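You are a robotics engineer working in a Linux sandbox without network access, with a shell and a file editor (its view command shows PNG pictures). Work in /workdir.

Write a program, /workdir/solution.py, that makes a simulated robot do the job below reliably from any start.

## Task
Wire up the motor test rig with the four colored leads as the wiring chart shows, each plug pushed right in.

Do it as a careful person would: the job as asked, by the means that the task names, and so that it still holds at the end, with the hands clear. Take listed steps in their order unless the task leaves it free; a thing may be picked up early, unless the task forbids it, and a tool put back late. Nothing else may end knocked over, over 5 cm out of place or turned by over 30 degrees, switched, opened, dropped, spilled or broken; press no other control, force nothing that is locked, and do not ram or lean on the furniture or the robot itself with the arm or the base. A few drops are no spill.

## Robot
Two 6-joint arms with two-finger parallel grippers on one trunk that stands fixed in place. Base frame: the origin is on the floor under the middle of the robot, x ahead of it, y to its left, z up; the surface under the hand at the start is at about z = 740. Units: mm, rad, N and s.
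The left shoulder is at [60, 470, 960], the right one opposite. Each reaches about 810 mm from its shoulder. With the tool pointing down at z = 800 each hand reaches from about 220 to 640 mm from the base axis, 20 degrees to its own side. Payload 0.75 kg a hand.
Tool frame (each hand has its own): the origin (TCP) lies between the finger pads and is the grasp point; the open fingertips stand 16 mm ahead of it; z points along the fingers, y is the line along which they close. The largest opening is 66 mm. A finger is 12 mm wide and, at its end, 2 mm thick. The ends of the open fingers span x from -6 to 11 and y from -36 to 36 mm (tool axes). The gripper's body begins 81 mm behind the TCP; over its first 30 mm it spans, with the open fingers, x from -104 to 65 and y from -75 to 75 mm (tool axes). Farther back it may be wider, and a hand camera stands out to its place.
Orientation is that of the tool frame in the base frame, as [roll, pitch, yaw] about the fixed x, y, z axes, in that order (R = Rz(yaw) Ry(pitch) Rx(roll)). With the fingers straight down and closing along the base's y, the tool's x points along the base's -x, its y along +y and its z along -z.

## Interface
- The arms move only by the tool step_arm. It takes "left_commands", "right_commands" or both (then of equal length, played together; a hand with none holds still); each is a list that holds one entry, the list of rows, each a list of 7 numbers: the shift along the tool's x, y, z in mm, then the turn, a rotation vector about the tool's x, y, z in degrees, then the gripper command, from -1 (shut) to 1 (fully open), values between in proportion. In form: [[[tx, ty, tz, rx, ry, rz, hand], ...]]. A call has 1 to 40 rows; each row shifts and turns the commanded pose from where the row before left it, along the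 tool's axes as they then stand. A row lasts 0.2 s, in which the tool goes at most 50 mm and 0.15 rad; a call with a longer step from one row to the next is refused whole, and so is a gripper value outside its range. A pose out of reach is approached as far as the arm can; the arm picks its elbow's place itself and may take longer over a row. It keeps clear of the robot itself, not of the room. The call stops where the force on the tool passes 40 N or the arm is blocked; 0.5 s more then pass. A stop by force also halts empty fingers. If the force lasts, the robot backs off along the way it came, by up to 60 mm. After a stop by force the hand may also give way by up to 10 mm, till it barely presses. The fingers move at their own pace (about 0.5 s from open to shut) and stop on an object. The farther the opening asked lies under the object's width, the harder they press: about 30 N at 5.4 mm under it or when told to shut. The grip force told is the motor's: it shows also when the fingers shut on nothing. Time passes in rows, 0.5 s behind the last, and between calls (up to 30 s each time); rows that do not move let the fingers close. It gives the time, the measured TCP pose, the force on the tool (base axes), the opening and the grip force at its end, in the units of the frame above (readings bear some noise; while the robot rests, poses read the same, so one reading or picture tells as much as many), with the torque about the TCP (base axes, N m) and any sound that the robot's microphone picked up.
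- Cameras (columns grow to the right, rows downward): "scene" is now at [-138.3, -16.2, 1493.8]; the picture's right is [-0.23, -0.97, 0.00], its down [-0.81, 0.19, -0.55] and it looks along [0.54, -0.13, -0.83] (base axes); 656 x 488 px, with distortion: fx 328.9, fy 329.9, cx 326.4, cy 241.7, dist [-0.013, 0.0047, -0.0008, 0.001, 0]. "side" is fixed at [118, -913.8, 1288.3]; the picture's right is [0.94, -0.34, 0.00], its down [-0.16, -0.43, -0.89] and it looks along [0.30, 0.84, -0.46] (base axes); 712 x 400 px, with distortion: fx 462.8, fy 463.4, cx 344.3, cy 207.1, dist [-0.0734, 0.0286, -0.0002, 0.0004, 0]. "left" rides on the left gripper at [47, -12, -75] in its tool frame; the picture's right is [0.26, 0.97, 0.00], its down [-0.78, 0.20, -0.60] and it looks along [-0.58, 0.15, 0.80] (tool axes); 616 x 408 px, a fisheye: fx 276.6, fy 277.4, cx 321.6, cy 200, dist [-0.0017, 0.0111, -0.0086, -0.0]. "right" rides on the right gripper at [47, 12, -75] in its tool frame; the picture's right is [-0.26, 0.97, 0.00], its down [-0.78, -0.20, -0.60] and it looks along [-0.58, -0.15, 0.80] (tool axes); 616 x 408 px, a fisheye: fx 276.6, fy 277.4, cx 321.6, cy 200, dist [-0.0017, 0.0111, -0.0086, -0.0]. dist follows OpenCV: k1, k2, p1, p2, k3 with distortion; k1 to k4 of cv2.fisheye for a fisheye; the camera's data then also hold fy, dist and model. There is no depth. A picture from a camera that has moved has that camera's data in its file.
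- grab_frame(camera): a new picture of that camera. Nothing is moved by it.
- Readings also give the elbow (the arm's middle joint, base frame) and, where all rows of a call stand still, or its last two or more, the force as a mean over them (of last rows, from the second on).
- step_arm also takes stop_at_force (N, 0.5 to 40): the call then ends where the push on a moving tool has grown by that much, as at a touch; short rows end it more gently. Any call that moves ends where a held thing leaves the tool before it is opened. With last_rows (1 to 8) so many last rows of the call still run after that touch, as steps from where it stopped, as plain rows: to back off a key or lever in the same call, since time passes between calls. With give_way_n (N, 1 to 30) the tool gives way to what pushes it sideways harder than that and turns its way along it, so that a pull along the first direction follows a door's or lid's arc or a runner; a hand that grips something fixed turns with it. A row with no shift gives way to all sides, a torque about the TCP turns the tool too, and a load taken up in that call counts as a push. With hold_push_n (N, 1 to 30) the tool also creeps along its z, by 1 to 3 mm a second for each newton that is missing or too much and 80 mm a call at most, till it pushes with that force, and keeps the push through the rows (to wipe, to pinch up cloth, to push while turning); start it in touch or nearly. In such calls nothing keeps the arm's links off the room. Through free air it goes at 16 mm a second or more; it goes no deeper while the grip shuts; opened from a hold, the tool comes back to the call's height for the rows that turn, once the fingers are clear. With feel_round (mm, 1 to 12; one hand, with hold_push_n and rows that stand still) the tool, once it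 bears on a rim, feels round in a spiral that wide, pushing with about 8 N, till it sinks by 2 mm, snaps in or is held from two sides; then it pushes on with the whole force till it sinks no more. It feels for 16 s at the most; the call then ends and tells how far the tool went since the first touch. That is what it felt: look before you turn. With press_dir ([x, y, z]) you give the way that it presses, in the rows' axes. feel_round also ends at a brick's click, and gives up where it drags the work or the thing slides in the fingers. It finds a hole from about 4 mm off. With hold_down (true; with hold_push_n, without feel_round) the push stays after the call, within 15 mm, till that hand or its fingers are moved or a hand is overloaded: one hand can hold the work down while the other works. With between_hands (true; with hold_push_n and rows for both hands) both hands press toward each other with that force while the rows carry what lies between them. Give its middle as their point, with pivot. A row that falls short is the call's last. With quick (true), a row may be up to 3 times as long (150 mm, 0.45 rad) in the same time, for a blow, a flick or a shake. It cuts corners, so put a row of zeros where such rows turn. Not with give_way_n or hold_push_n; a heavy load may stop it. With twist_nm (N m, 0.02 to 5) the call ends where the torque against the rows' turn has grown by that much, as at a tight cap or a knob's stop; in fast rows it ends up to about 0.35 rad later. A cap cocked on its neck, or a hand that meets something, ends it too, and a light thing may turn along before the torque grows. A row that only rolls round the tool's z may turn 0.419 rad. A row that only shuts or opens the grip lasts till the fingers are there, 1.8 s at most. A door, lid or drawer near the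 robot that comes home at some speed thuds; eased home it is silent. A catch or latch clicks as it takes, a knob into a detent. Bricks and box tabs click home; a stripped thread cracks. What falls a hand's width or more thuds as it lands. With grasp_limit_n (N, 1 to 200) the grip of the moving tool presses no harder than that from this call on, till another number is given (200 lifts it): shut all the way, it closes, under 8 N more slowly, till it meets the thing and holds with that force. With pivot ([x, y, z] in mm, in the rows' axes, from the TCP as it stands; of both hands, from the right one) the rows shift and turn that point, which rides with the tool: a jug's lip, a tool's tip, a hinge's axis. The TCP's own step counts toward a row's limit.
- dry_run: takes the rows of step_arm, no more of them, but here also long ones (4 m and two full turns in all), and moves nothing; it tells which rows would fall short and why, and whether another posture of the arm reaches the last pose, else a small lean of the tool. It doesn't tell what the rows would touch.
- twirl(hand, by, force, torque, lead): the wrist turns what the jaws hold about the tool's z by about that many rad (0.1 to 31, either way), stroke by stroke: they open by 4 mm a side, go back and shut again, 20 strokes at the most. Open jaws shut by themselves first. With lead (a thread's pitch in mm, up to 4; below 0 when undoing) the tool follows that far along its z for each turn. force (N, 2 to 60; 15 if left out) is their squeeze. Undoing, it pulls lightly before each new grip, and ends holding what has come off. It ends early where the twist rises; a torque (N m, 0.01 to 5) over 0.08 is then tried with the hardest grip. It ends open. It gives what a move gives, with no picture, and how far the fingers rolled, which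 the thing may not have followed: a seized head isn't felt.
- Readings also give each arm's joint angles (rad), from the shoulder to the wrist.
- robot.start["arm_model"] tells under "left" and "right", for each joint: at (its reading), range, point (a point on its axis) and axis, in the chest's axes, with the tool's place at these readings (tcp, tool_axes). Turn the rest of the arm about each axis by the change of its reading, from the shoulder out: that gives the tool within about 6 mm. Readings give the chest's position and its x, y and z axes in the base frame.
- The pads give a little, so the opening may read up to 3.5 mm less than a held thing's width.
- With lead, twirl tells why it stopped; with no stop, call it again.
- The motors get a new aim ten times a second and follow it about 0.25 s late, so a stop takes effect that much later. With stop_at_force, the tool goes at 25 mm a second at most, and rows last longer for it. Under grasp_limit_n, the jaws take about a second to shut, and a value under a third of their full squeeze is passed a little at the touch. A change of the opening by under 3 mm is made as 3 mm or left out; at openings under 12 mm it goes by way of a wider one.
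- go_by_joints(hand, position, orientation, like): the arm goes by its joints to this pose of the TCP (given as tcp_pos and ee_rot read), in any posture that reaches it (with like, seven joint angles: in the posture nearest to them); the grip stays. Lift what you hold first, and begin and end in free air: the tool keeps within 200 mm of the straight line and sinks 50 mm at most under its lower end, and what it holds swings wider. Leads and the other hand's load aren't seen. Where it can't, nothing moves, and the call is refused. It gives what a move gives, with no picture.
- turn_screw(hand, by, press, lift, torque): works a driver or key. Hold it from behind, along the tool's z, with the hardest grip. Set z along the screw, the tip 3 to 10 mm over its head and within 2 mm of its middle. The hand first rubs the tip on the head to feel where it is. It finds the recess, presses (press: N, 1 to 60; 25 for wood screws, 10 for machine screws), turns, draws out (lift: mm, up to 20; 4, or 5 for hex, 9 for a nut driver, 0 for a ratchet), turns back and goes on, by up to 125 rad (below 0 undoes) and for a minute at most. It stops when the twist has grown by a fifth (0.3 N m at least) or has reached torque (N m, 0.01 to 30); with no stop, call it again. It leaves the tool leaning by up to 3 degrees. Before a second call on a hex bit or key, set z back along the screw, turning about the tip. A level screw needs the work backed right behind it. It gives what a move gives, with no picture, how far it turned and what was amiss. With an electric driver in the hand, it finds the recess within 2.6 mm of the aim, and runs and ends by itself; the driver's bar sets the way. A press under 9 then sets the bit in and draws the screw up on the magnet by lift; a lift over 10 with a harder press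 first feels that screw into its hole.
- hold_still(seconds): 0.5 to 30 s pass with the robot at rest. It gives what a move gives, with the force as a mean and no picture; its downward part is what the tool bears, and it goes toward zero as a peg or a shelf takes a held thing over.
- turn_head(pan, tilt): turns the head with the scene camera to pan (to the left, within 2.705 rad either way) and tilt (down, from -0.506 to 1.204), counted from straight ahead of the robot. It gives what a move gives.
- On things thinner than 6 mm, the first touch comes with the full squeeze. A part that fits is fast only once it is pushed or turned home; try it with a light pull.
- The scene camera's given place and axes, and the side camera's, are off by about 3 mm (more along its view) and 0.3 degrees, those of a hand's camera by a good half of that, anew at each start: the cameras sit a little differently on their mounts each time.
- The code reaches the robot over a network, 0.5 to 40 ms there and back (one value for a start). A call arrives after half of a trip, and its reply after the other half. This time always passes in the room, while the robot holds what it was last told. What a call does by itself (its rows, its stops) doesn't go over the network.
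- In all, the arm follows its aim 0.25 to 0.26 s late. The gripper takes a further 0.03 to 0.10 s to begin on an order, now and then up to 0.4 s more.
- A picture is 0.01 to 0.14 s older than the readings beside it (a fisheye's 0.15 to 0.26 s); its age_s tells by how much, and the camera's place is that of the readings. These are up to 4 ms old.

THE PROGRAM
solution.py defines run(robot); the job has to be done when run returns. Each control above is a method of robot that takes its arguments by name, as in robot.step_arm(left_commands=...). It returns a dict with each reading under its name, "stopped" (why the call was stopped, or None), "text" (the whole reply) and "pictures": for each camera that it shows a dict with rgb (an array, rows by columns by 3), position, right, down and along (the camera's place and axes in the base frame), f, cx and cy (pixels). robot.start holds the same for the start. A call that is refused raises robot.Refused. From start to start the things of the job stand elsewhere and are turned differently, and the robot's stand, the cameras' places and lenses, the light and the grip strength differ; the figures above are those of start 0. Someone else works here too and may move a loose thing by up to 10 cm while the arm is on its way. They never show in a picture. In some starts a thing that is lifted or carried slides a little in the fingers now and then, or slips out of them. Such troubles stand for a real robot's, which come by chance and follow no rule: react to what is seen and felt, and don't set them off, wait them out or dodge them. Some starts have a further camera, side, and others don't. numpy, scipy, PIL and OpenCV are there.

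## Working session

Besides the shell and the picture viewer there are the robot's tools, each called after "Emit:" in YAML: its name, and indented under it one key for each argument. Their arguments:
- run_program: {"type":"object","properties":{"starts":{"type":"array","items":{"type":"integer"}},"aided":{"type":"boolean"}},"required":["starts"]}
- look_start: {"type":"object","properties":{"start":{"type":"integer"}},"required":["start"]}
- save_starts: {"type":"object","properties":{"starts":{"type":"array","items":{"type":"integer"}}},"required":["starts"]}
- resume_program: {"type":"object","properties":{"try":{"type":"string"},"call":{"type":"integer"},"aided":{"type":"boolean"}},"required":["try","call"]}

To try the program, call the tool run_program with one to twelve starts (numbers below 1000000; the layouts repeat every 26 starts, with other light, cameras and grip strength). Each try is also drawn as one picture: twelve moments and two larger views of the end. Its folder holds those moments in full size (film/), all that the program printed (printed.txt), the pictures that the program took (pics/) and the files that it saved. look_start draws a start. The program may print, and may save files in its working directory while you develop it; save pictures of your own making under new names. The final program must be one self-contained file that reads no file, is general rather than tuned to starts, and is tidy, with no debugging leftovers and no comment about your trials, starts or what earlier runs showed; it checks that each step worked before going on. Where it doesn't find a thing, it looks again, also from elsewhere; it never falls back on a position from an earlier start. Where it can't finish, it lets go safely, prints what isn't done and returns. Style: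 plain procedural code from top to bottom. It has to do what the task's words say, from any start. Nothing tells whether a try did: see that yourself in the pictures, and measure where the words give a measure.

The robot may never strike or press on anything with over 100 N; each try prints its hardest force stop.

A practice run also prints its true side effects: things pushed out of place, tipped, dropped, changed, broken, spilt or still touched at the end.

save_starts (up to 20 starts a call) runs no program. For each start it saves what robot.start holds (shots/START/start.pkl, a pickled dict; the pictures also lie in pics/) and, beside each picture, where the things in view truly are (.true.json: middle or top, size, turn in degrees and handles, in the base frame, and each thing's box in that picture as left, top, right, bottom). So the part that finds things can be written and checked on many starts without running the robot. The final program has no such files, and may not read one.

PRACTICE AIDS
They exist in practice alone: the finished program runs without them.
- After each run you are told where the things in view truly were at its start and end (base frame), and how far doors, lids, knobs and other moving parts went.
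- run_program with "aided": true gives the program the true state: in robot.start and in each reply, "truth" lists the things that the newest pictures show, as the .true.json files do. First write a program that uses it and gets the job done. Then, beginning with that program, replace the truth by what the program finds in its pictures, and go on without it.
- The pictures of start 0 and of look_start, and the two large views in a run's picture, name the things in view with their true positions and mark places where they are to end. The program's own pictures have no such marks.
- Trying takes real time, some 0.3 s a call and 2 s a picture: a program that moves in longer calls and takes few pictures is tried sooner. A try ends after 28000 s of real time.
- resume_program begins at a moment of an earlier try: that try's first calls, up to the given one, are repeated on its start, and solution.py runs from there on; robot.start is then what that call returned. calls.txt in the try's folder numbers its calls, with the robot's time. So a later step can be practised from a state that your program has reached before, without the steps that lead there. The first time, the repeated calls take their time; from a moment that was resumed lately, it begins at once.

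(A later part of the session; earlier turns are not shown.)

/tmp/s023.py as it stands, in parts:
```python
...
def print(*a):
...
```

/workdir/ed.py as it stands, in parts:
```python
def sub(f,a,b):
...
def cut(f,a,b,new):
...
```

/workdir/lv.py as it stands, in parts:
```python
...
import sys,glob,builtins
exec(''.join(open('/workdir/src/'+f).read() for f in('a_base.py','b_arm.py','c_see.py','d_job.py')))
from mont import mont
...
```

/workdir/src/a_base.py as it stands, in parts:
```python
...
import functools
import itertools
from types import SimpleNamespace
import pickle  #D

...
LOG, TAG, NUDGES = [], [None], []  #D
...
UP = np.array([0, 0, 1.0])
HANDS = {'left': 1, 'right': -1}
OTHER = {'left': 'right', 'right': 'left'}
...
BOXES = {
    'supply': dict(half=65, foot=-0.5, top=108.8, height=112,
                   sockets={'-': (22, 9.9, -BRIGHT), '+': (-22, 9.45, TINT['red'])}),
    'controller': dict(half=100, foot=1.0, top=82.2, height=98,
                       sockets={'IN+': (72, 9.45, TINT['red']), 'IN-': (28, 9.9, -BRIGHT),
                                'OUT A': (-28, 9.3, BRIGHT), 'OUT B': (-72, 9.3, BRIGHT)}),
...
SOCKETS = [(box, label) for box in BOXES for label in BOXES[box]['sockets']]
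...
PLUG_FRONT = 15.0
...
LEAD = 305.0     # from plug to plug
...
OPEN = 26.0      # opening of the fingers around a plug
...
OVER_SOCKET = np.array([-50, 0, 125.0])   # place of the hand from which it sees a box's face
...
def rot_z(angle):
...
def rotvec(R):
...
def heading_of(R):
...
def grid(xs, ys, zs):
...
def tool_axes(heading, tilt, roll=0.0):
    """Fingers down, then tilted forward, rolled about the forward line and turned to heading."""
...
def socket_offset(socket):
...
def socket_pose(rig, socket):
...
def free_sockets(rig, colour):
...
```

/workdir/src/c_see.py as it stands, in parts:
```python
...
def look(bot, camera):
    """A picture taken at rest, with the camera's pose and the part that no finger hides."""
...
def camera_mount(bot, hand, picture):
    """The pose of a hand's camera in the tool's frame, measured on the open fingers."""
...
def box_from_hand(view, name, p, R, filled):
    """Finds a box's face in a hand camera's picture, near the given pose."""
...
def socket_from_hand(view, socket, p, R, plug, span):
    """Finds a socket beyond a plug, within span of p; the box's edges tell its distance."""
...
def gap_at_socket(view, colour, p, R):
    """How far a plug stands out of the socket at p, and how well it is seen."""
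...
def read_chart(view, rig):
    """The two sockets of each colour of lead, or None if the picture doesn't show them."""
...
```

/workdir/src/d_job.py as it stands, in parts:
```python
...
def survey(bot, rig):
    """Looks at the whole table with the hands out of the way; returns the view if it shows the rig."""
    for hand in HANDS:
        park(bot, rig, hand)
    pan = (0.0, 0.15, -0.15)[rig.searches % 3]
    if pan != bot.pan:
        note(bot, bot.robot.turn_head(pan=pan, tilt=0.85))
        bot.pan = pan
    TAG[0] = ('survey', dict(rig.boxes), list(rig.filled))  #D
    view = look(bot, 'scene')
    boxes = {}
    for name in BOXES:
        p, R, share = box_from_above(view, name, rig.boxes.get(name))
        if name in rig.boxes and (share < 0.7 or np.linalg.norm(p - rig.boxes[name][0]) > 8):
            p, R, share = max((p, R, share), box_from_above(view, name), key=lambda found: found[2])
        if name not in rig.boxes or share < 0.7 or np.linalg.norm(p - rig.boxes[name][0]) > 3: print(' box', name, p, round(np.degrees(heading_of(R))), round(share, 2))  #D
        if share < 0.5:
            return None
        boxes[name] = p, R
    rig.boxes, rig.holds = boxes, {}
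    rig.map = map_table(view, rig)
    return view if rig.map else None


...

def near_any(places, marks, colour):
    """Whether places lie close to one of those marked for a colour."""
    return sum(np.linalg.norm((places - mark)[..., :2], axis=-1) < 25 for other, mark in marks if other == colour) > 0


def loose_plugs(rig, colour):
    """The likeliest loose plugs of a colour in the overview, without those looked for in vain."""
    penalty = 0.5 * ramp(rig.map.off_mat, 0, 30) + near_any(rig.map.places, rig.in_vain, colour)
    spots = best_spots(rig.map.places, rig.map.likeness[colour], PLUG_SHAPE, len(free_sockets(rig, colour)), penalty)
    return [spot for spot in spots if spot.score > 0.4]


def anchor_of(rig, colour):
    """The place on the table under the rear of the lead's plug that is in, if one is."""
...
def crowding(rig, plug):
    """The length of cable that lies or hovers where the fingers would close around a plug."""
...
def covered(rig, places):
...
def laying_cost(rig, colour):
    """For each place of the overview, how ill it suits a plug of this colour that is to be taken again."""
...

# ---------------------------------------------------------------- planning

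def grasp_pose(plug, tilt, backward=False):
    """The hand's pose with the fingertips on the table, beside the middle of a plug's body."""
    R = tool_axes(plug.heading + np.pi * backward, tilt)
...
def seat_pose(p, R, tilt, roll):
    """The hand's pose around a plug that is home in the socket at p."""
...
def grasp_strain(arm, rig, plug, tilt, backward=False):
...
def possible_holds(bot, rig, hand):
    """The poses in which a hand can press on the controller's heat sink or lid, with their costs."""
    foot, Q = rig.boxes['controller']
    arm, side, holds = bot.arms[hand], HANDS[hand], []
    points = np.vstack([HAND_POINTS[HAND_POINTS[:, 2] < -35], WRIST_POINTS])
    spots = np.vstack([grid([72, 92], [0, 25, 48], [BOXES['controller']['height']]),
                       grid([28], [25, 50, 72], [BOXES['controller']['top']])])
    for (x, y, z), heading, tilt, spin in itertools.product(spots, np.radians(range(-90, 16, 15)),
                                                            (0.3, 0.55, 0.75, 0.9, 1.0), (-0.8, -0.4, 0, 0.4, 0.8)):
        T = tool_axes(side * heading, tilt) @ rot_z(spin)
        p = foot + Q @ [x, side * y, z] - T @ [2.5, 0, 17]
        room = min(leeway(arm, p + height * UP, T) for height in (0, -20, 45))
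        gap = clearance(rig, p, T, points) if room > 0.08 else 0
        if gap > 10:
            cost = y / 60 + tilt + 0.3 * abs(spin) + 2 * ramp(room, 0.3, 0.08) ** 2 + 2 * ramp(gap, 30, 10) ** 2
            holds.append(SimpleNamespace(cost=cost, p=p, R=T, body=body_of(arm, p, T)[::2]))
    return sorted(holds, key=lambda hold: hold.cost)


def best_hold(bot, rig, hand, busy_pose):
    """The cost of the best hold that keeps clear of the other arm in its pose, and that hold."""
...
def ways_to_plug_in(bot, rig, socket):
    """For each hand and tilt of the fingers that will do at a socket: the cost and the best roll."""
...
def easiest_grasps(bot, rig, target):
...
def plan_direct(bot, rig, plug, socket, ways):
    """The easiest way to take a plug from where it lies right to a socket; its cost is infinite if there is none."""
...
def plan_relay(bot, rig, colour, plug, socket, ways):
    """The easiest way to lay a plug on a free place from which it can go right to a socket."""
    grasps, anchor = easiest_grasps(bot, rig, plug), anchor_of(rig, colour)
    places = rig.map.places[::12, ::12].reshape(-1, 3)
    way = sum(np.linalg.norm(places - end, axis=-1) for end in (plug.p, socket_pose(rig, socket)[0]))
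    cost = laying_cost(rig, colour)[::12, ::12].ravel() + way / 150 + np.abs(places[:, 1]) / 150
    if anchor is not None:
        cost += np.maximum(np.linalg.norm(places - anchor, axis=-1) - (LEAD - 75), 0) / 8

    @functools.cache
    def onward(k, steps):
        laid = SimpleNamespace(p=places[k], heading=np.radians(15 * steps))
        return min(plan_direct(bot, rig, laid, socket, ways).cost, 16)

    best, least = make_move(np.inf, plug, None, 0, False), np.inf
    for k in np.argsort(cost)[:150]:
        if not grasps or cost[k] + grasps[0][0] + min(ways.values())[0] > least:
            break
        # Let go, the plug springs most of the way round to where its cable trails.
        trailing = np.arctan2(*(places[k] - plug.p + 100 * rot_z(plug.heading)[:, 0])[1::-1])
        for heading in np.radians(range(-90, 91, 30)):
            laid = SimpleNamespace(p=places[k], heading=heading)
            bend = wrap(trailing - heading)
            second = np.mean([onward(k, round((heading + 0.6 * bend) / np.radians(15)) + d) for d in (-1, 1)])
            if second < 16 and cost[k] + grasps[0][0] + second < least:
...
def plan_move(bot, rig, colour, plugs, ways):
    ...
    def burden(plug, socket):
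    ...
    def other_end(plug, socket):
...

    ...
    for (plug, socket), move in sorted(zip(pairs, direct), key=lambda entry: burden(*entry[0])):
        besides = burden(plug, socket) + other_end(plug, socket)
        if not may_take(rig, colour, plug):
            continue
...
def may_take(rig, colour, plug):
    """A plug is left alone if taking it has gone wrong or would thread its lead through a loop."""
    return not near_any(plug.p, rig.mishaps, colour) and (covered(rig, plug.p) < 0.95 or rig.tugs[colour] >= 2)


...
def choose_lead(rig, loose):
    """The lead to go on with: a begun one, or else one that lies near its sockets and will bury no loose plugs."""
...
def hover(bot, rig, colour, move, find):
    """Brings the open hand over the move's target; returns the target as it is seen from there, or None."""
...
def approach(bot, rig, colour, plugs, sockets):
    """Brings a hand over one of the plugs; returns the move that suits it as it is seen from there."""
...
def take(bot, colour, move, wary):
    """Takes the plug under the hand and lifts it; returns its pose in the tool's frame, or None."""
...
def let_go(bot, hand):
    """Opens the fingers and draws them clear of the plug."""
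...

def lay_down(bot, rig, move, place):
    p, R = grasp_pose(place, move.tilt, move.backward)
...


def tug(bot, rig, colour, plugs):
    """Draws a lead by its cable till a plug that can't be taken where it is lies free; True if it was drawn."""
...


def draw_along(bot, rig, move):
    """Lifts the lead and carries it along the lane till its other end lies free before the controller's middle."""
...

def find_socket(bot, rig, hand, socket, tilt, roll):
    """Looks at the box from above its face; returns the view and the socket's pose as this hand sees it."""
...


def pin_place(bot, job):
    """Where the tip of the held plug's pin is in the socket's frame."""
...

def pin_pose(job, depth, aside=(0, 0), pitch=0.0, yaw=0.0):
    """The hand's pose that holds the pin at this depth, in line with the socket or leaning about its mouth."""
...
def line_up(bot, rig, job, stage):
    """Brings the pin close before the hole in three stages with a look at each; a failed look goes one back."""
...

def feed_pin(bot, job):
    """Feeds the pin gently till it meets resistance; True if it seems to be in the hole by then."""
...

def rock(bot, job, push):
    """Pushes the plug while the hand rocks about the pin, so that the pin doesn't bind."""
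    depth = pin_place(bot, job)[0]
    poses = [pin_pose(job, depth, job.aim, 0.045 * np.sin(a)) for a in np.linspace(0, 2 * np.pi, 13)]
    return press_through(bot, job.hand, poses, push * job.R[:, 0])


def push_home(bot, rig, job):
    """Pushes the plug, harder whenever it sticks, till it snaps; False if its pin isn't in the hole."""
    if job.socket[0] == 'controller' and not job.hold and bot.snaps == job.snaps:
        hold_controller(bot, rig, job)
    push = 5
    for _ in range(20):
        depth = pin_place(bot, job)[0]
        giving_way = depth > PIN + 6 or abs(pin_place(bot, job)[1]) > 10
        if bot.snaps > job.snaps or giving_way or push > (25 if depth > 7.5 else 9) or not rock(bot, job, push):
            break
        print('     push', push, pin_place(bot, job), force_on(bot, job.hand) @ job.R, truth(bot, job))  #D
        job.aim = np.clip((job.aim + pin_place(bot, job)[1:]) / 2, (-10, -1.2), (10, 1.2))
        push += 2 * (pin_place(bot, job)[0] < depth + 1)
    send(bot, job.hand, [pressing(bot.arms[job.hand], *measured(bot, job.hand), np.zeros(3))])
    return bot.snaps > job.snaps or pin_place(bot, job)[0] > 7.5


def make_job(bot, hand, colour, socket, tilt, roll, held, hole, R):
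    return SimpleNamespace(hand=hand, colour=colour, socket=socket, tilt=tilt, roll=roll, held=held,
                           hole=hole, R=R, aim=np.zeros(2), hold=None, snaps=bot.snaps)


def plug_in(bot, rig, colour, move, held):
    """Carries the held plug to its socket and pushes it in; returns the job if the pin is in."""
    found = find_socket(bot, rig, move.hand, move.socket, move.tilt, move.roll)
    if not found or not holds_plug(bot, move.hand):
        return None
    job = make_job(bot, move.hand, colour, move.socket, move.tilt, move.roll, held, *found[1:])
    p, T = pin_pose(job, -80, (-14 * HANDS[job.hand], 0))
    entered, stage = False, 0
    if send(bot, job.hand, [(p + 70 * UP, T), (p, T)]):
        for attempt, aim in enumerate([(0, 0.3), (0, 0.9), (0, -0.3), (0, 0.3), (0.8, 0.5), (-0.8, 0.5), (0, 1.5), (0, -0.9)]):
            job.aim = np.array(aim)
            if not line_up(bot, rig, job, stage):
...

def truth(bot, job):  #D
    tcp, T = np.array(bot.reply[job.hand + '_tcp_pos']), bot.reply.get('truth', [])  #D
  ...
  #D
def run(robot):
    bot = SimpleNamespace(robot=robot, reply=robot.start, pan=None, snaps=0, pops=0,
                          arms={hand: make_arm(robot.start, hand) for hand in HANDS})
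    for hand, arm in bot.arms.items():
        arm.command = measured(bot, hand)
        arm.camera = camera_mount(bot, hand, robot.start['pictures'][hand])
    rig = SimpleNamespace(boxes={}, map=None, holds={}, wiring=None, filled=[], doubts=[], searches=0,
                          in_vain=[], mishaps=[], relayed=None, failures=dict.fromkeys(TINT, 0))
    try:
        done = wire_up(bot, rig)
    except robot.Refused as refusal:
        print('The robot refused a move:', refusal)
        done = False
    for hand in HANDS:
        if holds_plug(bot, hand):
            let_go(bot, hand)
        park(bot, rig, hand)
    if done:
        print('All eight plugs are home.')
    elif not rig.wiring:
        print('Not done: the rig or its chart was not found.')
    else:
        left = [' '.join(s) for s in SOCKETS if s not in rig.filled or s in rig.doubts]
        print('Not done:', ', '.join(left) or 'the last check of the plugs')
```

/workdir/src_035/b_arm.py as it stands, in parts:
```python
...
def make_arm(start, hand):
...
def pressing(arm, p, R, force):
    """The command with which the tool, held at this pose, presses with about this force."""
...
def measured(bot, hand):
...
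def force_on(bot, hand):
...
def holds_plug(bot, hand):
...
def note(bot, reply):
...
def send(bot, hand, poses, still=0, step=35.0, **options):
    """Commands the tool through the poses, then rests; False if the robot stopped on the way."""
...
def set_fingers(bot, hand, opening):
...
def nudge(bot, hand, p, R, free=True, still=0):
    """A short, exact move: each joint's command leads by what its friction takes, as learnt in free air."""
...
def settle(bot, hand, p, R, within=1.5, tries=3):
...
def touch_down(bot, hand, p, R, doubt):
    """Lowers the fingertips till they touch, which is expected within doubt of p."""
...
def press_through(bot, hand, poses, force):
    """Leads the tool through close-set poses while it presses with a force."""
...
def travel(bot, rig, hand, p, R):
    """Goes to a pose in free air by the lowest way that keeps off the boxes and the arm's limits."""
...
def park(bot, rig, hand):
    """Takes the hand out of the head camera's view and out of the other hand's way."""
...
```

```bash
cd /workdir && cp -r src src_036pre && cat > /tmp/e1.py <<'EOF'
from ed import *
f='d_job.py'
sub(f,"    rig.boxes, rig.holds = boxes, {}\n","    rig.boxes, rig.holds, rig.seen = boxes, {}, {}\n")
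cut(f,"def near_any(","def loose_plugs",'''def marks_near(places, marks, colour):
    """How many of the marks for a colour lie close to each place."""
    return sum(np.linalg.norm((places - mark)[..., :2], axis=-1) < 25 for other, mark in marks if other == colour)


''')
s=open('src/d_job.py').read().replace('near_any(','marks_near('); open('src/d_job.py','w').write(s)
sub(f,"""    return not marks_near(plug.p, rig.mishaps, colour) and (covered(rig, plug.p) < 0.95 or rig.tugs[colour] >= 2)""",
"""    return marks_near(plug.p, rig.mishaps, colour) < 2 and (covered(rig, plug.p) < 0.95 or rig.tugs[colour] >= 2)""")
sub(f,"if taking it has gone wrong or would","if taking it has gone wrong twice or would")
sub(f,"        besides = burden(plug, socket) + other_end(plug, socket)\n","        besides = burden(plug, socket) + other_end(plug, socket) + 6 * marks_near(plug.p, rig.mishaps, colour)\n")
sub(f,"""

# ---------------------------------------------------------------- planning
""",'''

def free_places(rig, colour, *near):
    """The best places for laying a plug down near the given points, and their costs."""
    places, anchor = rig.map.places[::12, ::12].reshape(-1, 3), anchor_of(rig, colour)
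    way = sum(np.linalg.norm(places - point, axis=-1) for point in near)
    cost = laying_cost(rig, colour)[::12, ::12].ravel() + (way + np.abs(places[:, 1])) / 150
    if anchor is not None:
        cost += np.maximum(np.linalg.norm(places - anchor, axis=-1) - (LEAD - 75), 0) / 8
    order = np.argsort(cost)[:150]
    return places[order], cost[order]


# ---------------------------------------------------------------- planning
''')
cut(f,"    grasps, anchor = easiest_grasps(bot, rig, plug), anchor_of(rig, colour)","    @functools.cache",
"""    grasps = easiest_grasps(bot, rig, plug)
    places, cost = free_places(rig, colour, plug.p, socket_pose(rig, socket)[0])

""")
sub(f,"    for k in np.argsort(cost)[:150]:\n        if not grasps","    for k in range(len(places)):\n        if not grasps")
sub(f,"grid([28], [25, 50, 72], [BOXES['controller']['top']])","grid([24], [25, 50, 80], [BOXES['controller']['top']])")
sub(f,"(-0.8, -0.4, 0, 0.4, 0.8)","(-1, -0.5, 0, 0.5, 1)")
cut(f,"def lay_down(","def tug(",'''def lay_down(bot, rig, hand, p, R):
    done = travel(bot, rig, hand, p + 50 * UP, R) and touch_down(bot, hand, p, R, 7)
    done = done and nudge(bot, hand, measured(bot, hand)[0] + 2 * UP, R, free=False)
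    return let_go(bot, hand) and done


''')
cut(f,"def find_socket(","def pin_place(",'''def find_socket(bot, rig, job):
    """Looks at the box from above its face and notes the socket's pose as this hand sees it; returns the view."""
    name, (p, R) = job.socket[0], socket_pose(rig, job.socket)
    last = rig.seen.get((job.hand, name))
    for aside in (0, 25 * HANDS[job.hand]):
        if not travel(bot, rig, job.hand, p + R @ (OVER_SOCKET + [0, aside, 0]), R @ tool_axes(0, job.tilt, job.roll)):
            return None
        TAG[0] = ('box', job.socket, last or rig.boxes[name])  #D
        view = look(bot, job.hand)
        foot, Q, share = box_from_hand(view, name, *(last or rig.boxes[name]), rig.filled)
        print('   box', job.socket[1], (foot + Q @ socket_offset(job.socket) - p) @ R, np.degrees(rotvec(R.T @ Q)), round(share, 2))  #D
        if share > 0.5:
            if last:   # a push may have shifted the box
                turned = rot_z(heading_of(Q) - heading_of(last[1])) @ R
                rig.boxes[name], rig.holds = (rig.boxes[name][0] + (foot - last[0]) * [1, 1, 0], turned), {}
            rig.seen[job.hand, name] = foot, Q
            job.hole, job.R = foot + Q @ socket_offset(job.socket), Q
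            return view
    return None


''')
i=open('src/d_job.py').read().index('def feed_pin(')
head=open('src/d_job.py').read()[:i]
old=open('src/d_job.py').read()
truth=old[old.index('def truth('):old.index('def run(robot)')]
tail='''def rock(bot, job, push):
    """Pushes or pulls the plug while the hand rocks about the pin, so that the pin doesn't bind."""
    depth = pin_place(bot, job)[0]
    sway = (0.07 if depth < 9 else 0.045) * np.sin(np.linspace(0, 2 * np.pi, 13))
    done = press_through(bot, job.hand, [pin_pose(job, depth, job.aim, a, job.yaw) for a in sway], push * job.R[:, 0])
    job.aim = np.clip((job.aim + pin_place(bot, job)[1:]) / 2, (-10, -1.2), (10, 1.2))
    print('     push', push, pin_place(bot, job), force_on(bot, job.hand) @ job.R, truth(bot, job))  #D
    return done


def ease_off(bot, hand):
    send(bot, hand, [pressing(bot.arms[hand], *measured(bot, hand), np.zeros(3))])


def feed_pin(bot, job):
    """Feeds the pin gently into the hole; False if it meets the box's face instead."""
    hand = job.hand
    for depth in (-5.5, -4.2, -3.4, -2.6):
        if not nudge(bot, hand, *pin_pose(job, depth, job.aim)):
            return False
        if depth > -5 and np.linalg.norm(pin_place(bot, job)[1:] - job.aim) < 0.7:
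            break
    note(bot, bot.robot.hold_still(seconds=0.5))
    rest = force_on(bot, hand)
    trace = [str(pin_place(bot, job))]  #D
    for depth in np.arange(1.5, 14, 2):
        if not nudge(bot, hand, *pin_pose(job, depth, job.aim), free=False, still=2):
            return False
        trace.append('%.1f:%.0f' % (pin_place(bot, job)[0], (force_on(bot, hand) - rest) @ job.R[:, 0]))  #D
        if (rest - force_on(bot, hand)) @ job.R[:, 0] > 4.5 and pin_place(bot, job)[0] < depth - 1.5:
            break
    print('     in', job.aim, ' '.join(trace), pin_place(bot, job), truth(bot, job))  #D
    first = pin_place(bot, job)[0]
    inside = min(first + 3.5, 8.5)
    for push in (5, 7, 7, 9, 9):
        if first < -3 or pin_place(bot, job)[0] > inside or not rock(bot, job, push):
            break
    return pin_place(bot, job)[0] > inside


def draw_back(bot, job):
    now, *aside = pin_place(bot, job)
    for depth in (now, now - 4, now - 9, min(now - 12, -22)):
        nudge(bot, job.hand, *pin_pose(job, depth, aside, yaw=job.yaw), free=False)


def hold_controller(bot, rig, job):
    """Presses with the other hand's shut fingers on top of the controller, if it can; returns the hold."""
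    hand, (p, T) = OTHER[job.hand], measured(bot, job.hand)
    arm, hold = bot.arms[hand], best_hold(bot, rig, hand, (p + 8 * job.R[:, 0], T))[1]
    if hold:
        arm.grip = -0.9
        if travel(bot, rig, hand, hold.p + 45 * UP, hold.R) and touch_down(bot, hand, hold.p, hold.R, 16):
            for force in (12, 21):
                send(bot, hand, [pressing(arm, *measured(bot, hand), -force * UP)], still=2, step=5)
        print('   hold', round(hold.cost, 1), round(min(hold.gap, 99)), measured(bot, hand)[0] - hold.p, force_on(bot, hand), round(np.arccos(-hold.R[2, 2]), 2))  #D
    return hold


def push_home(bot, job, box_held):
    """Pushes the plug, harder whenever it sticks, till it snaps or the box gives way; True if it snapped."""
    push, catch = 7, np.inf
    for _ in range(18):
        depth = pin_place(bot, job)[0]
        if push >= 9 and catch == np.inf:
            catch = np.clip(depth + 1, 12, 17)
        slide = max(depth - catch, 0)
        if not box_held and push >= 9:   # a sliding box turns away from the push
            job.yaw = -np.sign(socket_offset(job.socket)[1]) * (0.009 + 0.008 * slide)
        if bot.snaps > job.snaps or slide > 8 or push > 25 or not rock(bot, job, push):
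            break
        push += 2 * (pin_place(bot, job)[0] < depth + 1)
    ease_off(bot, job.hand)
    return bot.snaps > job.snaps


def pull_out(bot, job):
    """Rocks a plug back out of its socket; False if it stays in under a light pull."""
    outside = pin_place(bot, job)[0] - 7
    for pull in (5, 7, 7, 9, 9, 9):
        if not (holds_plug(bot, job.hand) and rock(bot, job, -pull)):
            break
        if pin_place(bot, job)[0] < outside:
            draw_back(bot, job)
            return True
    ease_off(bot, job.hand)
    return False


def seat_plug(bot, rig, job):
    """Pushes a plug whose pin has entered home, or else takes it out again; True if it is left in."""
    hold = job.socket[0] == 'controller' and bot.snaps == job.snaps and hold_controller(bot, rig, job)
    left_in = push_home(bot, job, bool(hold)) or not pull_out(bot, job)
    if hold:
        nudge(bot, OTHER[job.hand], hold.p + 45 * UP, hold.R, free=False)
        park(bot, rig, OTHER[job.hand])
    return left_in


def make_job(bot, colour, socket, hand, tilt, roll, held=None):
    return SimpleNamespace(colour=colour, socket=socket, hand=hand, tilt=tilt, roll=roll, held=held,
                           hole=None, R=None, aim=np.zeros(2), yaw=0.0, snaps=bot.snaps)


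def face_socket(bot, rig, job):
    """Finds the socket from above and lowers the held plug before it."""
    if not (find_socket(bot, rig, job) and holds_plug(bot, job.hand)):
        return False
    p, T = pin_pose(job, -80, (-14 * HANDS[job.hand], 0))
    return send(bot, job.hand, [(p + 70 * UP, T), (p, T)])


def plug_in(bot, rig, job):
    """Carries the held plug to its socket and pushes it home; True if it is left in."""
    aims, stage, pushes = [(0, 0.3), (0, 0.9), (0, -0.3), (0, 0.3), (0.8, 0.5), (-0.8, 0.5), (0, 1.5), (0, -0.9)], 0, 0
    while aims and pushes < 3:
        job.aim, job.yaw = np.array(aims[0]), 0.0
        if stage == 0 and not face_socket(bot, rig, job):
            return False
        if not line_up(bot, rig, job, stage):
            draw_back(bot, job)
            return False
        if not feed_pin(bot, job):
            draw_back(bot, job)
            aims = aims[1:]
            stage = 0 if len(aims) % 3 == 2 else 2
        elif seat_plug(bot, rig, job):
            return True
        else:
            stage, pushes = 0, pushes + 1
    return False


def release(bot, rig, job, left_in):
    """Lets go of a plug in its socket and checks it, or else lays it down; True if it is home."""
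    if not left_in:
        print('RESULT not in', holds_plug(bot, job.hand))  #D
        hole, R = socket_pose(rig, job.socket)
        places = [SimpleNamespace(p=p, heading=heading_of(R)) for p in free_places(rig, job.colour, hole, hole)[0]]
        place = min(places[:40], key=lambda place: max(grasp_strain(bot.arms[job.hand], rig, place, job.tilt), 2))
        if holds_plug(bot, job.hand):
            lay_down(bot, rig, job.hand, *grasp_pose(place, job.tilt))
        else:
            let_go(bot, job.hand)
        return False
    rig.filled.append(job.socket)
    held_fast = holds_plug(bot, job.hand)
    let_go(bot, job.hand)
    gap, share = gap_of(bot, rig, job)
    home = (gap < 3.5 or share < 0.6) if bot.snaps > job.snaps else (held_fast and gap < 2.5 and share > 0.35)
    if not home:
        rig.doubts.append(job.socket)
    print('RESULT', 'in' if home else 'doubt', job.socket[1])  #D
    return home


def gap_of(bot, rig, job):
    """How far the plug stands out of its socket, and how well it is seen."""
    view = find_socket(bot, rig, job)
    if not view:
        return np.inf, 0
    TAG[0] = LOG[-1]['tag'] = ('check', job.colour, job.socket, rig.boxes[job.socket[0]])  #D
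    gap, share = gap_at_socket(view, job.colour, job.hole, job.R)
    print('   check', job.socket[1], 'gap', round(gap, 1), round(share, 2))  #D
    return gap, share


def take_again(bot, job, gap):
    """Grips a plug that stands out of its socket by gap; True if it is held."""
    def poses():
        return (job.hole - (gap + PLUG_FRONT) * job.R[:, 0], job.R), seat_pose(job.hole - gap * job.R[:, 0], job.R, job.tilt, job.roll)

    plug, (p, T) = poses()
    if not settle(bot, job.hand, p - 40 * T[:, 2], T, 3):
        return False
    TAG[0] = ('again', job.colour, job.socket, job.hole, job.R, plug)  #D
    job.hole, job.R, share = socket_from_hand(look(bot, job.hand), job.socket, job.hole, job.R, plug, 8)
    plug, (p, T) = poses()
    print('   again', round(share, 2))  #D
    if share > 0.3 and all(settle(bot, job.hand, p - back * T[:, 2], T) for back in (18, 0)):
        set_fingers(bot, job.hand, 0)
    job.held = (plug[0] - p) @ T, T.T @ job.R
    job.aim = pin_place(bot, job)[1:]
    return holds_plug(bot, job.hand)


def inspect(bot, rig, socket):
    """Looks closely at a plug that is in doubt and, unless it is home, puts it in afresh; True if it is home."""
    colour = next(colour for colour in rig.wiring if socket in rig.wiring[colour])
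    rig.filled.remove(socket)
    ways = sorted(ways_to_plug_in(bot, rig, socket).items(), key=lambda way: way[1])
    rig.filled.append(socket)
    gap, share = np.inf, 0
    for (hand, tilt), (_, roll) in ways[:3]:
        park(bot, rig, OTHER[hand])
        bot.arms[hand].grip = OPEN / 33 - 1
        job = make_job(bot, colour, socket, hand, tilt, roll)
        gap, share = gap_of(bot, rig, job)
        if share > 0.35:
            break
    if gap == np.inf:
        rig.doubts.append(socket)
        return False
    # Before its black disc, a black plug can't be seen to be home.
    if share > 0.35 and gap < 2.5 and colour != 'black':
        return True
    rig.filled.remove(socket)
    if share <= 0.35 or gap > 11:
        return False
    if not take_again(bot, job, gap):
        return release(bot, rig, job, True)
    return release(bot, rig, job, not pull_out(bot, job) or plug_in(bot, rig, job))


# ---------------------------------------------------------------- the job

def move_a_plug(bot, rig, colour, plugs):
    """Puts one of a lead's plugs into a socket, or lays it where that can be done from; True if it worked."""
    sockets = free_sockets(rig, colour)
    way, farthest = max((np.linalg.norm(plug.p - socket_pose(rig, s)[0]), s) for plug in plugs for s in sockets)
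    # A lead from afar goes to its farthest socket first, which draws its other end along.
    from_afar = len(sockets) == 2 and way > LEAD + 35
    move = approach(bot, rig, colour, plugs, [farthest] if from_afar else sockets)
    if not move:
        print('RESULT no approach')  #D
        return False
    held = take(bot, colour, move, wary=rig.tugs[colour] < 2)
    if not held:
        print('RESULT not taken')  #D
        rig.mishaps.append((colour, move.mapped_at))
        if bot.arms[move.hand].grip < -0.9:
            let_go(bot, move.hand)
        return False
    if move.lay_at:
        print('RESULT relay')  #D
        rig.relays[colour] += 1
        return lay_down(bot, rig, move.hand, *grasp_pose(move.lay_at, move.tilt, move.backward))
    job = make_job(bot, colour, move.socket, move.hand, move.tilt, move.roll, held)
    left_in = (not from_afar or draw_along(bot, rig, move)) and plug_in(bot, rig, job)
    if left_in:
        rig.relays[colour] = rig.tugs[colour] = 0
    return release(bot, rig, job, left_in)


def advance_a_lead(bot, rig):
    """Takes the next step with one of the leads that aren't connected yet."""
    loose = {colour: loose_plugs(rig, colour) for colour in rig.wiring if free_sockets(rig, colour)}
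    colour = choose_lead(rig, loose)
    print('==', colour, round(bot.reply['t']), [(s.p[:2], round(np.degrees(s.heading)), round(float(s.score), 2)) for s in loose[colour]])  #D
    if any(may_take(rig, colour, plug) for plug in loose[colour]):
        worked = changed = move_a_plug(bot, rig, colour, loose[colour])
    elif not loose[colour] and rig.searches % 2 == 0:
        rig.searches += 1
        return
    else:
        worked, changed = tug(bot, rig, colour, loose[colour]), True
        rig.tugs[colour] += 1
        rig.searches += rig.searches % 2
    rig.failures[colour] += not worked
    if changed:
        rig.in_vain, rig.mishaps = ([mark for mark in marks if mark[0] != colour] for marks in (rig.in_vain, rig.mishaps))


def wire_up(bot, rig):
    """Works till every plug is in and has been heard or seen to be home; True if it got there."""
    for _ in range(60):
        view = survey(bot, rig)
        rig.wiring = rig.wiring or (view and read_chart(view, rig))
        if not (view and rig.wiring):
            rig.searches += 1
        elif rig.doubts:
            print('== inspect', rig.doubts[0], round(bot.reply['t']))  #D
            socket = rig.doubts.pop(0)
            rig.inspections[socket] += 1
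            if rig.inspections[socket] > 4:
                rig.doubts.append(socket)
                return False
            inspect(bot, rig, socket)
        elif len(rig.filled) < len(SOCKETS):
            advance_a_lead(bot, rig)
            if sum(rig.failures.values()) > 7: break  #D
        elif bot.pops:   # some plug has come loose since it snapped
            rig.doubts, bot.pops = list(SOCKETS), 0
        else:
            return True
    return False


'''+truth+'''def run(robot):
    bot = SimpleNamespace(robot=robot, reply=robot.start, pan=None, snaps=0, pops=0,
                          arms={hand: make_arm(robot.start, hand) for hand in HANDS})
    for hand, arm in bot.arms.items():
        arm.command = measured(bot, hand)
        arm.camera = camera_mount(bot, hand, robot.start['pictures'][hand])
    rig = SimpleNamespace(boxes={}, seen={}, map=None, holds={}, wiring=None, filled=[], doubts=[], searches=0,
                          in_vain=[], mishaps=[], relays=Counter(), tugs=Counter(), failures=Counter(),
                          inspections=Counter())
    try:
        done = wire_up(bot, rig)
    except robot.Refused as refusal:
        print('The robot refused a move:', refusal)
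        done = False
    for hand in HANDS:
        if holds_plug(bot, hand):
            let_go(bot, hand)
        park(bot, rig, hand)
    if done:
        print('All eight plugs are home.')
    elif not rig.wiring:
        print('Not done: the rig or its chart was not found.')
    else:
        left = [' '.join(s) for s in SOCKETS if s not in rig.filled or s in rig.doubts]
        print('Not done:', ', '.join(left) or 'the last check of the plugs')
'''
open('src/d_job.py','w').write(head+tail)
sub('a_base.py',"import itertools\n","import itertools\nfrom collections import Counter\n")
EOF
python - < /tmp/e1.py && python build.py && python -c "import solution" && cat mp.py | head -40 && cat lv.py | head -30
```

```text
from lv import *
import lv
_p=print
W={'red':[SOCKETS[1],SOCKETS[2]],'black':[SOCKETS[0],SOCKETS[3]],'yellow':[SOCKETS[4],SOCKETS[7]],'blue':[SOCKETS[5],SOCKETS[6]]}
def rig_at(e):
    v=view_of(e); rig=SimpleNamespace(boxes={n:box_from_above(v,n,e['tag'][1].get(n))[:2] for n in BOXES},filled=list(e['tag'][2]),wiring=W,in_vain=[],mishaps=[],holds={},relayed=None,failures=dict.fromkeys(TINT,0))
    rig.map=map_table(v,rig); rig.view=v; return rig
def paint(rig):
    L=rig.map.cables; im=np.full(L['red'].shape+(3,),40.)
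    for c,k in dict(red=(255,0,0),blue=(0,90,255),yellow=(255,230,0),black=(255,255,255)).items(): im+=L[c][...,None]*k
    im[rig.map.off_mat>0]+=(0,30,0)
    return np.ascontiguousarray(im.clip(0,255).astype(np.uint8)[::-1,::-1])
if __name__=='__main__':
    ims=[]
    for a in sys.argv[2:]:
        s,i=a.split('/'); rig=rig_at(load(f'{sys.argv[1]}_start{s}')[int(i)]); im=paint(rig); cv2.putText(im,a,(3,14),0,.5,(0,255,0),1); ims.append(im)
    mont(ims,'/workdir/v/a.png',3)
"log viewer: python lv.py RUN idx,idx.. [zoom]  (re-runs the vision of each logged look and draws it)"
import sys,glob,builtins
exec(''.join(open('/workdir/src/'+f).read() for f in('a_base.py','b_arm.py','c_see.py','d_job.py')))
from mont import mont
MOUNTS=pickle.load(open('/workdir/mounts.pkl','rb'))
def load(run):
    L=pickle.load(open(f'/workdir/runs/{run}/log.pkl','rb'))[1]; s=int(run.split('start')[1])
    for e in L:
        if 'mount' not in e: e['mount']=MOUNTS.get((s,e['camera']))
    return L
def view_of(e): return make_view(SimpleNamespace(reply=e['reply'],arms={e['camera']:SimpleNamespace(camera=e['mount'])}),e['camera'],e['picture'])
def redo(e):
    v=view_of(e); t=e['tag']; o=None
    if t[0] in('hover','near'): o=plug_on_table(v,t[1],t[2],50 if t[0]=='hover' else 20)
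    if t[0]=='held': o=plug_in_hand(v,t[1],t[2])
    if t[0]=='box': o=box_from_hand(v,t[1][0],*t[2],[])
    if t[0] in('socket','home'): h=plug_in_hand(v,t[1],t[5]); tcp,T=v['tool']; o=h,socket_from_hand(v,t[2],t[3],t[4],(tcp+T@h[0][0],T@h[0][1]),t[6] if len(t)>6 else 6)
    if t[0]=='again': o=socket_from_hand(v,t[2],t[3],t[4],t[5],8)
    if t[0]=='check':
        p,Q,s=box_from_hand(v,t[2][0],*t[3],[t[2]]); o=gap_at_socket(v,t[1],p+Q@socket_offset(t[2]),Q)
    return v,o
def draw(v,k,crop=None,dots=True):
    g=min(2.2,190/np.percentile(v['image'],85)); im=cv2.resize(np.clip(v['image']*g,0,255).astype(np.uint8),None,fx=k,fy=k,interpolation=cv2.INTER_CUBIC)
    if dots:
      for c in cv2.findContours((v['clear']>.5).astype(np.uint8),cv2.RETR_LIST,cv2.CHAIN_APPROX_SIMPLE)[0]: cv2.polylines(im,[((c+.5)*k).astype(np.int32)],True,(0,200,255),1)
      for d in v.get('dbg',[]):
        for u,w,r in zip(d['u'],d['w0'],d['r']): cv2.circle(im,(int(round((u[0]+.5)*k-.5)),int(round((u[1]+.5)*k-.5))),1 if k>=2 else 0,(0,255,0) if w>.3 and abs(r)<1 else (255,0,255),-1)
    if crop: im=im[int(crop[1]*k):int(crop[3]*k),int(crop[0]*k):int(crop[2]*k)]
    return np.ascontiguousarray(im)
if __name__=='__main__':
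```

```bash
cd /workdir && cat > exp/push.py <<'EOF'
LIMIT = 260
def push_v(bot, job, kind):
    push, catch = 7, np.inf
    for _ in range(18):
        depth = pin_place(bot, job)[0]
        if push >= 9 and catch == np.inf:
            catch = np.clip(depth + 1, 12, 17)
        slide = max(depth - catch, 0)
        if kind == 1 and push >= 9:
            job.yaw = -np.sign(socket_offset(job.socket)[1]) * (0.009 + 0.008 * slide)
        if kind == 2:
            axis = job.R.T @ measured(bot, job.hand)[1] @ job.held[1][:, 0]
            job.yaw = np.clip(job.yaw + 1.0 * (np.arctan2(axis[1], axis[0]) - job.yaw), -0.1, 0.1)
        if bot.snaps > job.snaps or slide > 8 or push > 25 or not rock(bot, job, push):
            break
        axis = job.R.T @ measured(bot, job.hand)[1] @ job.held[1][:, 0]
        print('       yaw', round(np.degrees(job.yaw), 2), round(np.degrees(np.arctan2(axis[1], axis[0])), 2), np.array(bot.reply[job.hand + '_wrist_torque']) @ job.R * 10)
        push += 2 * (pin_place(bot, job)[0] < depth + 1)
    ease_off(bot, job.hand)
    return bot.snaps > job.snaps
def wire_up(bot, rig):
    view = survey(bot, rig); rig.wiring = read_chart(view, rig)
    cands = [SOCKETS[i] for i in (4, 7, 3, 6, 1, 0)]
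    held = None
    for colour in ('blue', 'red', 'blue', 'black', 'red'):
        survey(bot, rig)
        plugs = loose_plugs(rig, colour); ways = {s: ways_to_plug_in(bot, rig, s) for s in cands[:3]}
        moves = [plan_direct(bot, rig, plug, s, ways[s]) for plug in plugs for s in (cands[0], cands[2]) if crowding(rig, plug) < 8]
        move = min(moves, key=lambda m: m.cost, default=None)
        if not move or move.cost > 20: continue
        move.target = hover(bot, rig, colour, move, plug_on_table)
        held = move.target and take(bot, colour, move, True)
        if held: break
        if bot.arms[move.hand].grip < -0.9: let_go(bot, move.hand)
    if not held: return False
    opts = []
    for s in cands:
        w = ways_to_plug_in(bot, rig, s).get((move.hand, move.tilt))
        if w and w[0] < 9 and (s[0] == 'controller' or (s[0] == 'motor') == (move.hand == 'right')): opts.append((s, w[1]))
    opts = opts[:3]; print('opts', opts)
    seed = int(bot.robot.start['left_tcp_pos'][0]); k = 0
    while bot.reply['t'] < LIMIT and holds_plug(bot, move.hand):
        socket, roll = opts[(k // 3) % len(opts)]; kind = (k + seed) % 3; k += 1
        job = make_job(bot, colour, socket, move.hand, move.tilt, roll, held); job.aim = np.array([0, 0.3])
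        print('==', socket[1], round(bot.reply['t']))
        if not (face_socket(bot, rig, job) and line_up(bot, rig, job, 0)):
            print('no line-up'); draw_back(bot, job); continue
        held = job.held
        if not feed_pin(bot, job):
            print('missed'); draw_back(bot, job); continue
        print('   kind', kind, socket[1], job.hand)
        snapped = push_v(bot, job, kind)
        print('   pull', snapped)
        if not pull_out(bot, job):
            print('   fast'); first = pin_place(bot, job)[0]; pops = bot.pops
            for pull in (11, 13, 15, 17, 19, 21, 23, 25, 27):
                rock(bot, job, -pull)
                if bot.pops > pops or pin_place(bot, job)[0] < first - 12: break
            if bot.pops == pops:
                print('dragged'); return False
            pull_out(bot, job) or draw_back(bot, job)
    return False
EOF
python build.py exp/push.py
```

```text
(no output)
```

Emit:
run_program:
  starts: [0,7,19]
  aided: true

```text
start 0: the program ran to its end; ended at 271 s after 161 calls; force stops 0; side effects: none; picture: runs/036_start0/film.png
truly, at the start (base frame, mm): red lead middle [295.0, -43.0, 744.0]; red plug middle [400.0, 11.0, 745.0], turned -85.0 degrees; red plug middle [407.0, -79.0, 745.0], turned -85.0 degrees; black lead middle [343.0, -412.0, 743.0]; black plug middle [441.0, -349.0, 745.0], turned -80.0 degrees; black plug middle [458.0, -437.0, 745.0], turned -80.0 degrees; yellow lead middle [312.0, 26.0, 743.0]; yellow plug middle [426.0, 53.0, 745.0], turned -99.0 degrees; yellow plug middle [412.0, -36.0, 745.0], turned -99.0 degrees; blue lead middle [359.0, -179.0, 743.0]; blue plug middle [459.0, -117.0, 745.0], turned -81.0 degrees; blue plug middle [473.0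, -206.0, 745.0], turned -81.0 degrees; bench supply middle [590.0, 99.0, 796.0], turned -89.0 degrees; speed controller middle [584.0, -95.0, 789.0], turned -90.0 degrees; motor stand middle [630.0, -294.0, 806.0], turned -84.0 degrees; distance sensor middle [468.0, 375.0, 763.0], turned -90.0 degrees
truly, at the end (base frame, mm): red lead middle [295.0, -43.0, 744.0]; red plug middle [400.0, 11.0, 745.0], turned -85.0 degrees; red plug middle [407.0, -79.0, 745.0], turned -85.0 degrees; black lead middle [343.0, -412.0, 743.0]; black plug middle [441.0, -349.0, 745.0], turned -80.0 degrees; black plug middle [458.0, -437.0, 745.0], turned -80.0 degrees; yellow lead middle [312.0, 26.0, 743.0]; yellow plug middle [426.0, 53.0, 745.0], turned -99.0 degrees; yellow plug middle [412.0, -36.0, 745.0], turned -99.0 degrees; blue lead middle [361.0, -155.0, 743.0]; blue plug middle [472.0, -124.0, 745.0], turned -97.0 degrees; blue plug middle [466.0, -196.0, 745.0], turned -84.0 degrees; rover controller middle [339.0, 403.0, 749.0], turned -98.0 degrees; gear motor middle [338.0, 498.0, 751.0], turned -175.0 degrees; distance sensor middle [468.0, 375.0, 763.0], turned -90.0 degrees; lithium cell middle [474.0, 432.0, 755.0], turned -90.0 degrees
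Not done: supply -, supply +, controller IN+, controller IN-, controller OUT A, controller OUT B, motor M1, motor M2

start 7: the program ran to its end; ended at 359 s after 210 calls; force stops 0; side effects: none; picture: runs/036_start7/film.png
truly, at the start (base frame, mm): red lead middle [325.0, -36.0, 743.0]; red plug middle [409.0, 46.0, 745.0], turned -68.0 degrees; red plug middle [442.0, -38.0, 745.0], turned -68.0 degrees; black lead middle [359.0, -257.0, 744.0]; black plug middle [474.0, -284.0, 745.0], turned -125.0 degrees; black plug middle [421.0, -357.0, 745.0], turned -126.0 degrees; yellow lead middle [361.0, 251.0, 743.0]; yellow plug middle [478.0, 266.0, 745.0], turned -105.0 degrees; yellow plug middle [455.0, 179.0, 745.0], turned -105.0 degrees; blue lead middle [367.0, -181.0, 743.0]; blue plug middle [479.0, -144.0, 745.0], turned -94.0 degrees; blue plug middle [470.0, -233.0, 746.0], turned -95.0 degrees; bench supply middle [597.0, 157.0, 796.0], turned -89.0 degrees; speed controller middle [606.0, -52.0, 789.0], turned -98.0 degrees; distance sensor middle [468.0, 425.0, 763.0], turned -90.0 degrees; rover controller middle [339.0, 453.0, 749.0], turned -98.0 degrees
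truly, at the end (base frame, mm): red lead middle [325.0, -36.0, 743.0]; red plug middle [409.0, 46.0, 745.0], turned -68.0 degrees; red plug middle [442.0, -38.0, 745.0], turned -68.0 degrees; black lead middle [395.0, -213.0, 744.0]; black plug middle [478.0, -278.0, 745.0], turned -155.0 degrees; black plug middle [416.0, -336.0, 745.0], turned -152.0 degrees; yellow lead middle [361.0, 251.0, 743.0]; yellow plug middle [478.0, 266.0, 745.0], turned -105.0 degrees; yellow plug middle [455.0, 179.0, 745.0], turned -105.0 degrees; blue lead middle [395.0, -201.0, 745.0]; blue plug middle [497.0, -130.0, 745.0], turned -75.0 degrees; blue plug middle [506.0, -232.0, 746.0], turned -86.0 degrees; rover controller middle [339.0, 453.0, 749.0], turned -98.0 degrees; gear motor middle [338.0, 548.0, 751.0], turned -175.0 degrees; distance sensor middle [468.0, 425.0, 763.0], turned -90.0 degrees; lithium cell middle [474.0, 482.0, 755.0], turned -90.0 degrees
Not done: supply -, supply +, controller IN+, controller IN-, controller OUT A, controller OUT B, motor M1, motor M2

start 19: the program ran to its end; ended at 274 s after 177 calls; force stops 0; side effects: none; picture: runs/036_start19/film.png
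truly, at the start (base frame, mm): red lead middle [341.0, 180.0, 743.0]; red plug middle [446.0, 232.0, 745.0], turned -86.0 degrees; red plug middle [452.0, 143.0, 745.0], turned -86.0 degrees; black lead middle [264.0, -73.0, 743.0]; black plug middle [350.0, 6.0, 745.0], turned -69.0 degrees; black plug middle [381.0, -77.0, 746.0], turned -71.0 degrees; yellow lead middle [360.0, 333.0, 743.0]; yellow plug middle [475.0, 359.0, 745.0], turned -100.0 degrees; yellow plug middle [459.0, 270.0, 745.0], turned -100.0 degrees; blue lead middle [374.0, -116.0, 743.0]; blue plug middle [429.0, -12.0, 745.0], turned -51.0 degrees; blue plug middle [486.0, -82.0, 745.0], turned -51.0 degrees; bench supply middle [611.0, 304.0, 796.0], turned -100.0 degrees; speed controller middle [599.0, 102.0, 789.0], turned -90.0 degrees; distance sensor middle [468.0, 575.0, 763.0], turned -90.0 degrees; motor stand middle [614.0, -114.0, 806.0], turned -94.0 degrees
truly, at the end (base frame, mm): red lead middle [341.0, 180.0, 743.0]; red plug middle [446.0, 232.0, 745.0], turned -86.0 degrees; red plug middle [452.0, 143.0, 745.0], turned -86.0 degrees; black lead middle [292.0, -62.0, 743.0]; black plug middle [350.0, 9.0, 745.0], turned -73.0 degrees; black plug middle [389.0, 7.0, 745.0], turned -34.0 degrees; yellow lead middle [360.0, 333.0, 743.0]; yellow plug middle [475.0, 359.0, 745.0], turned -100.0 degrees; yellow plug middle [459.0, 270.0, 745.0], turned -100.0 degrees; blue lead middle [391.0, -74.0, 745.0]; blue plug middle [487.0, -137.0, 745.0], turned 78.0 degrees; blue plug middle [484.0, -97.0, 745.0], turned 41.0 degrees; red thumb nut middle [484.0, -508.0, 837.0], turned -90.0 degrees; motor pinion middle [484.0, -538.0, 781.0], turned to 0.0 degrees (shut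 0.0, open 360.0); bridge bar middle [484.0, -610.0, 826.0], turned -90.0 degrees; rover controller middle [339.0, 603.0, 749.0], turned -98.0 degrees
truly, parts that move: motor pinion turns from 0 (shut) to 360 (open) degrees: 0 at the start, 0 to 0 on the way, 0 at the end
Not done: supply -, supply +, controller IN+, controller IN-, controller OUT A, controller OUT B, motor M1, motor M2
```

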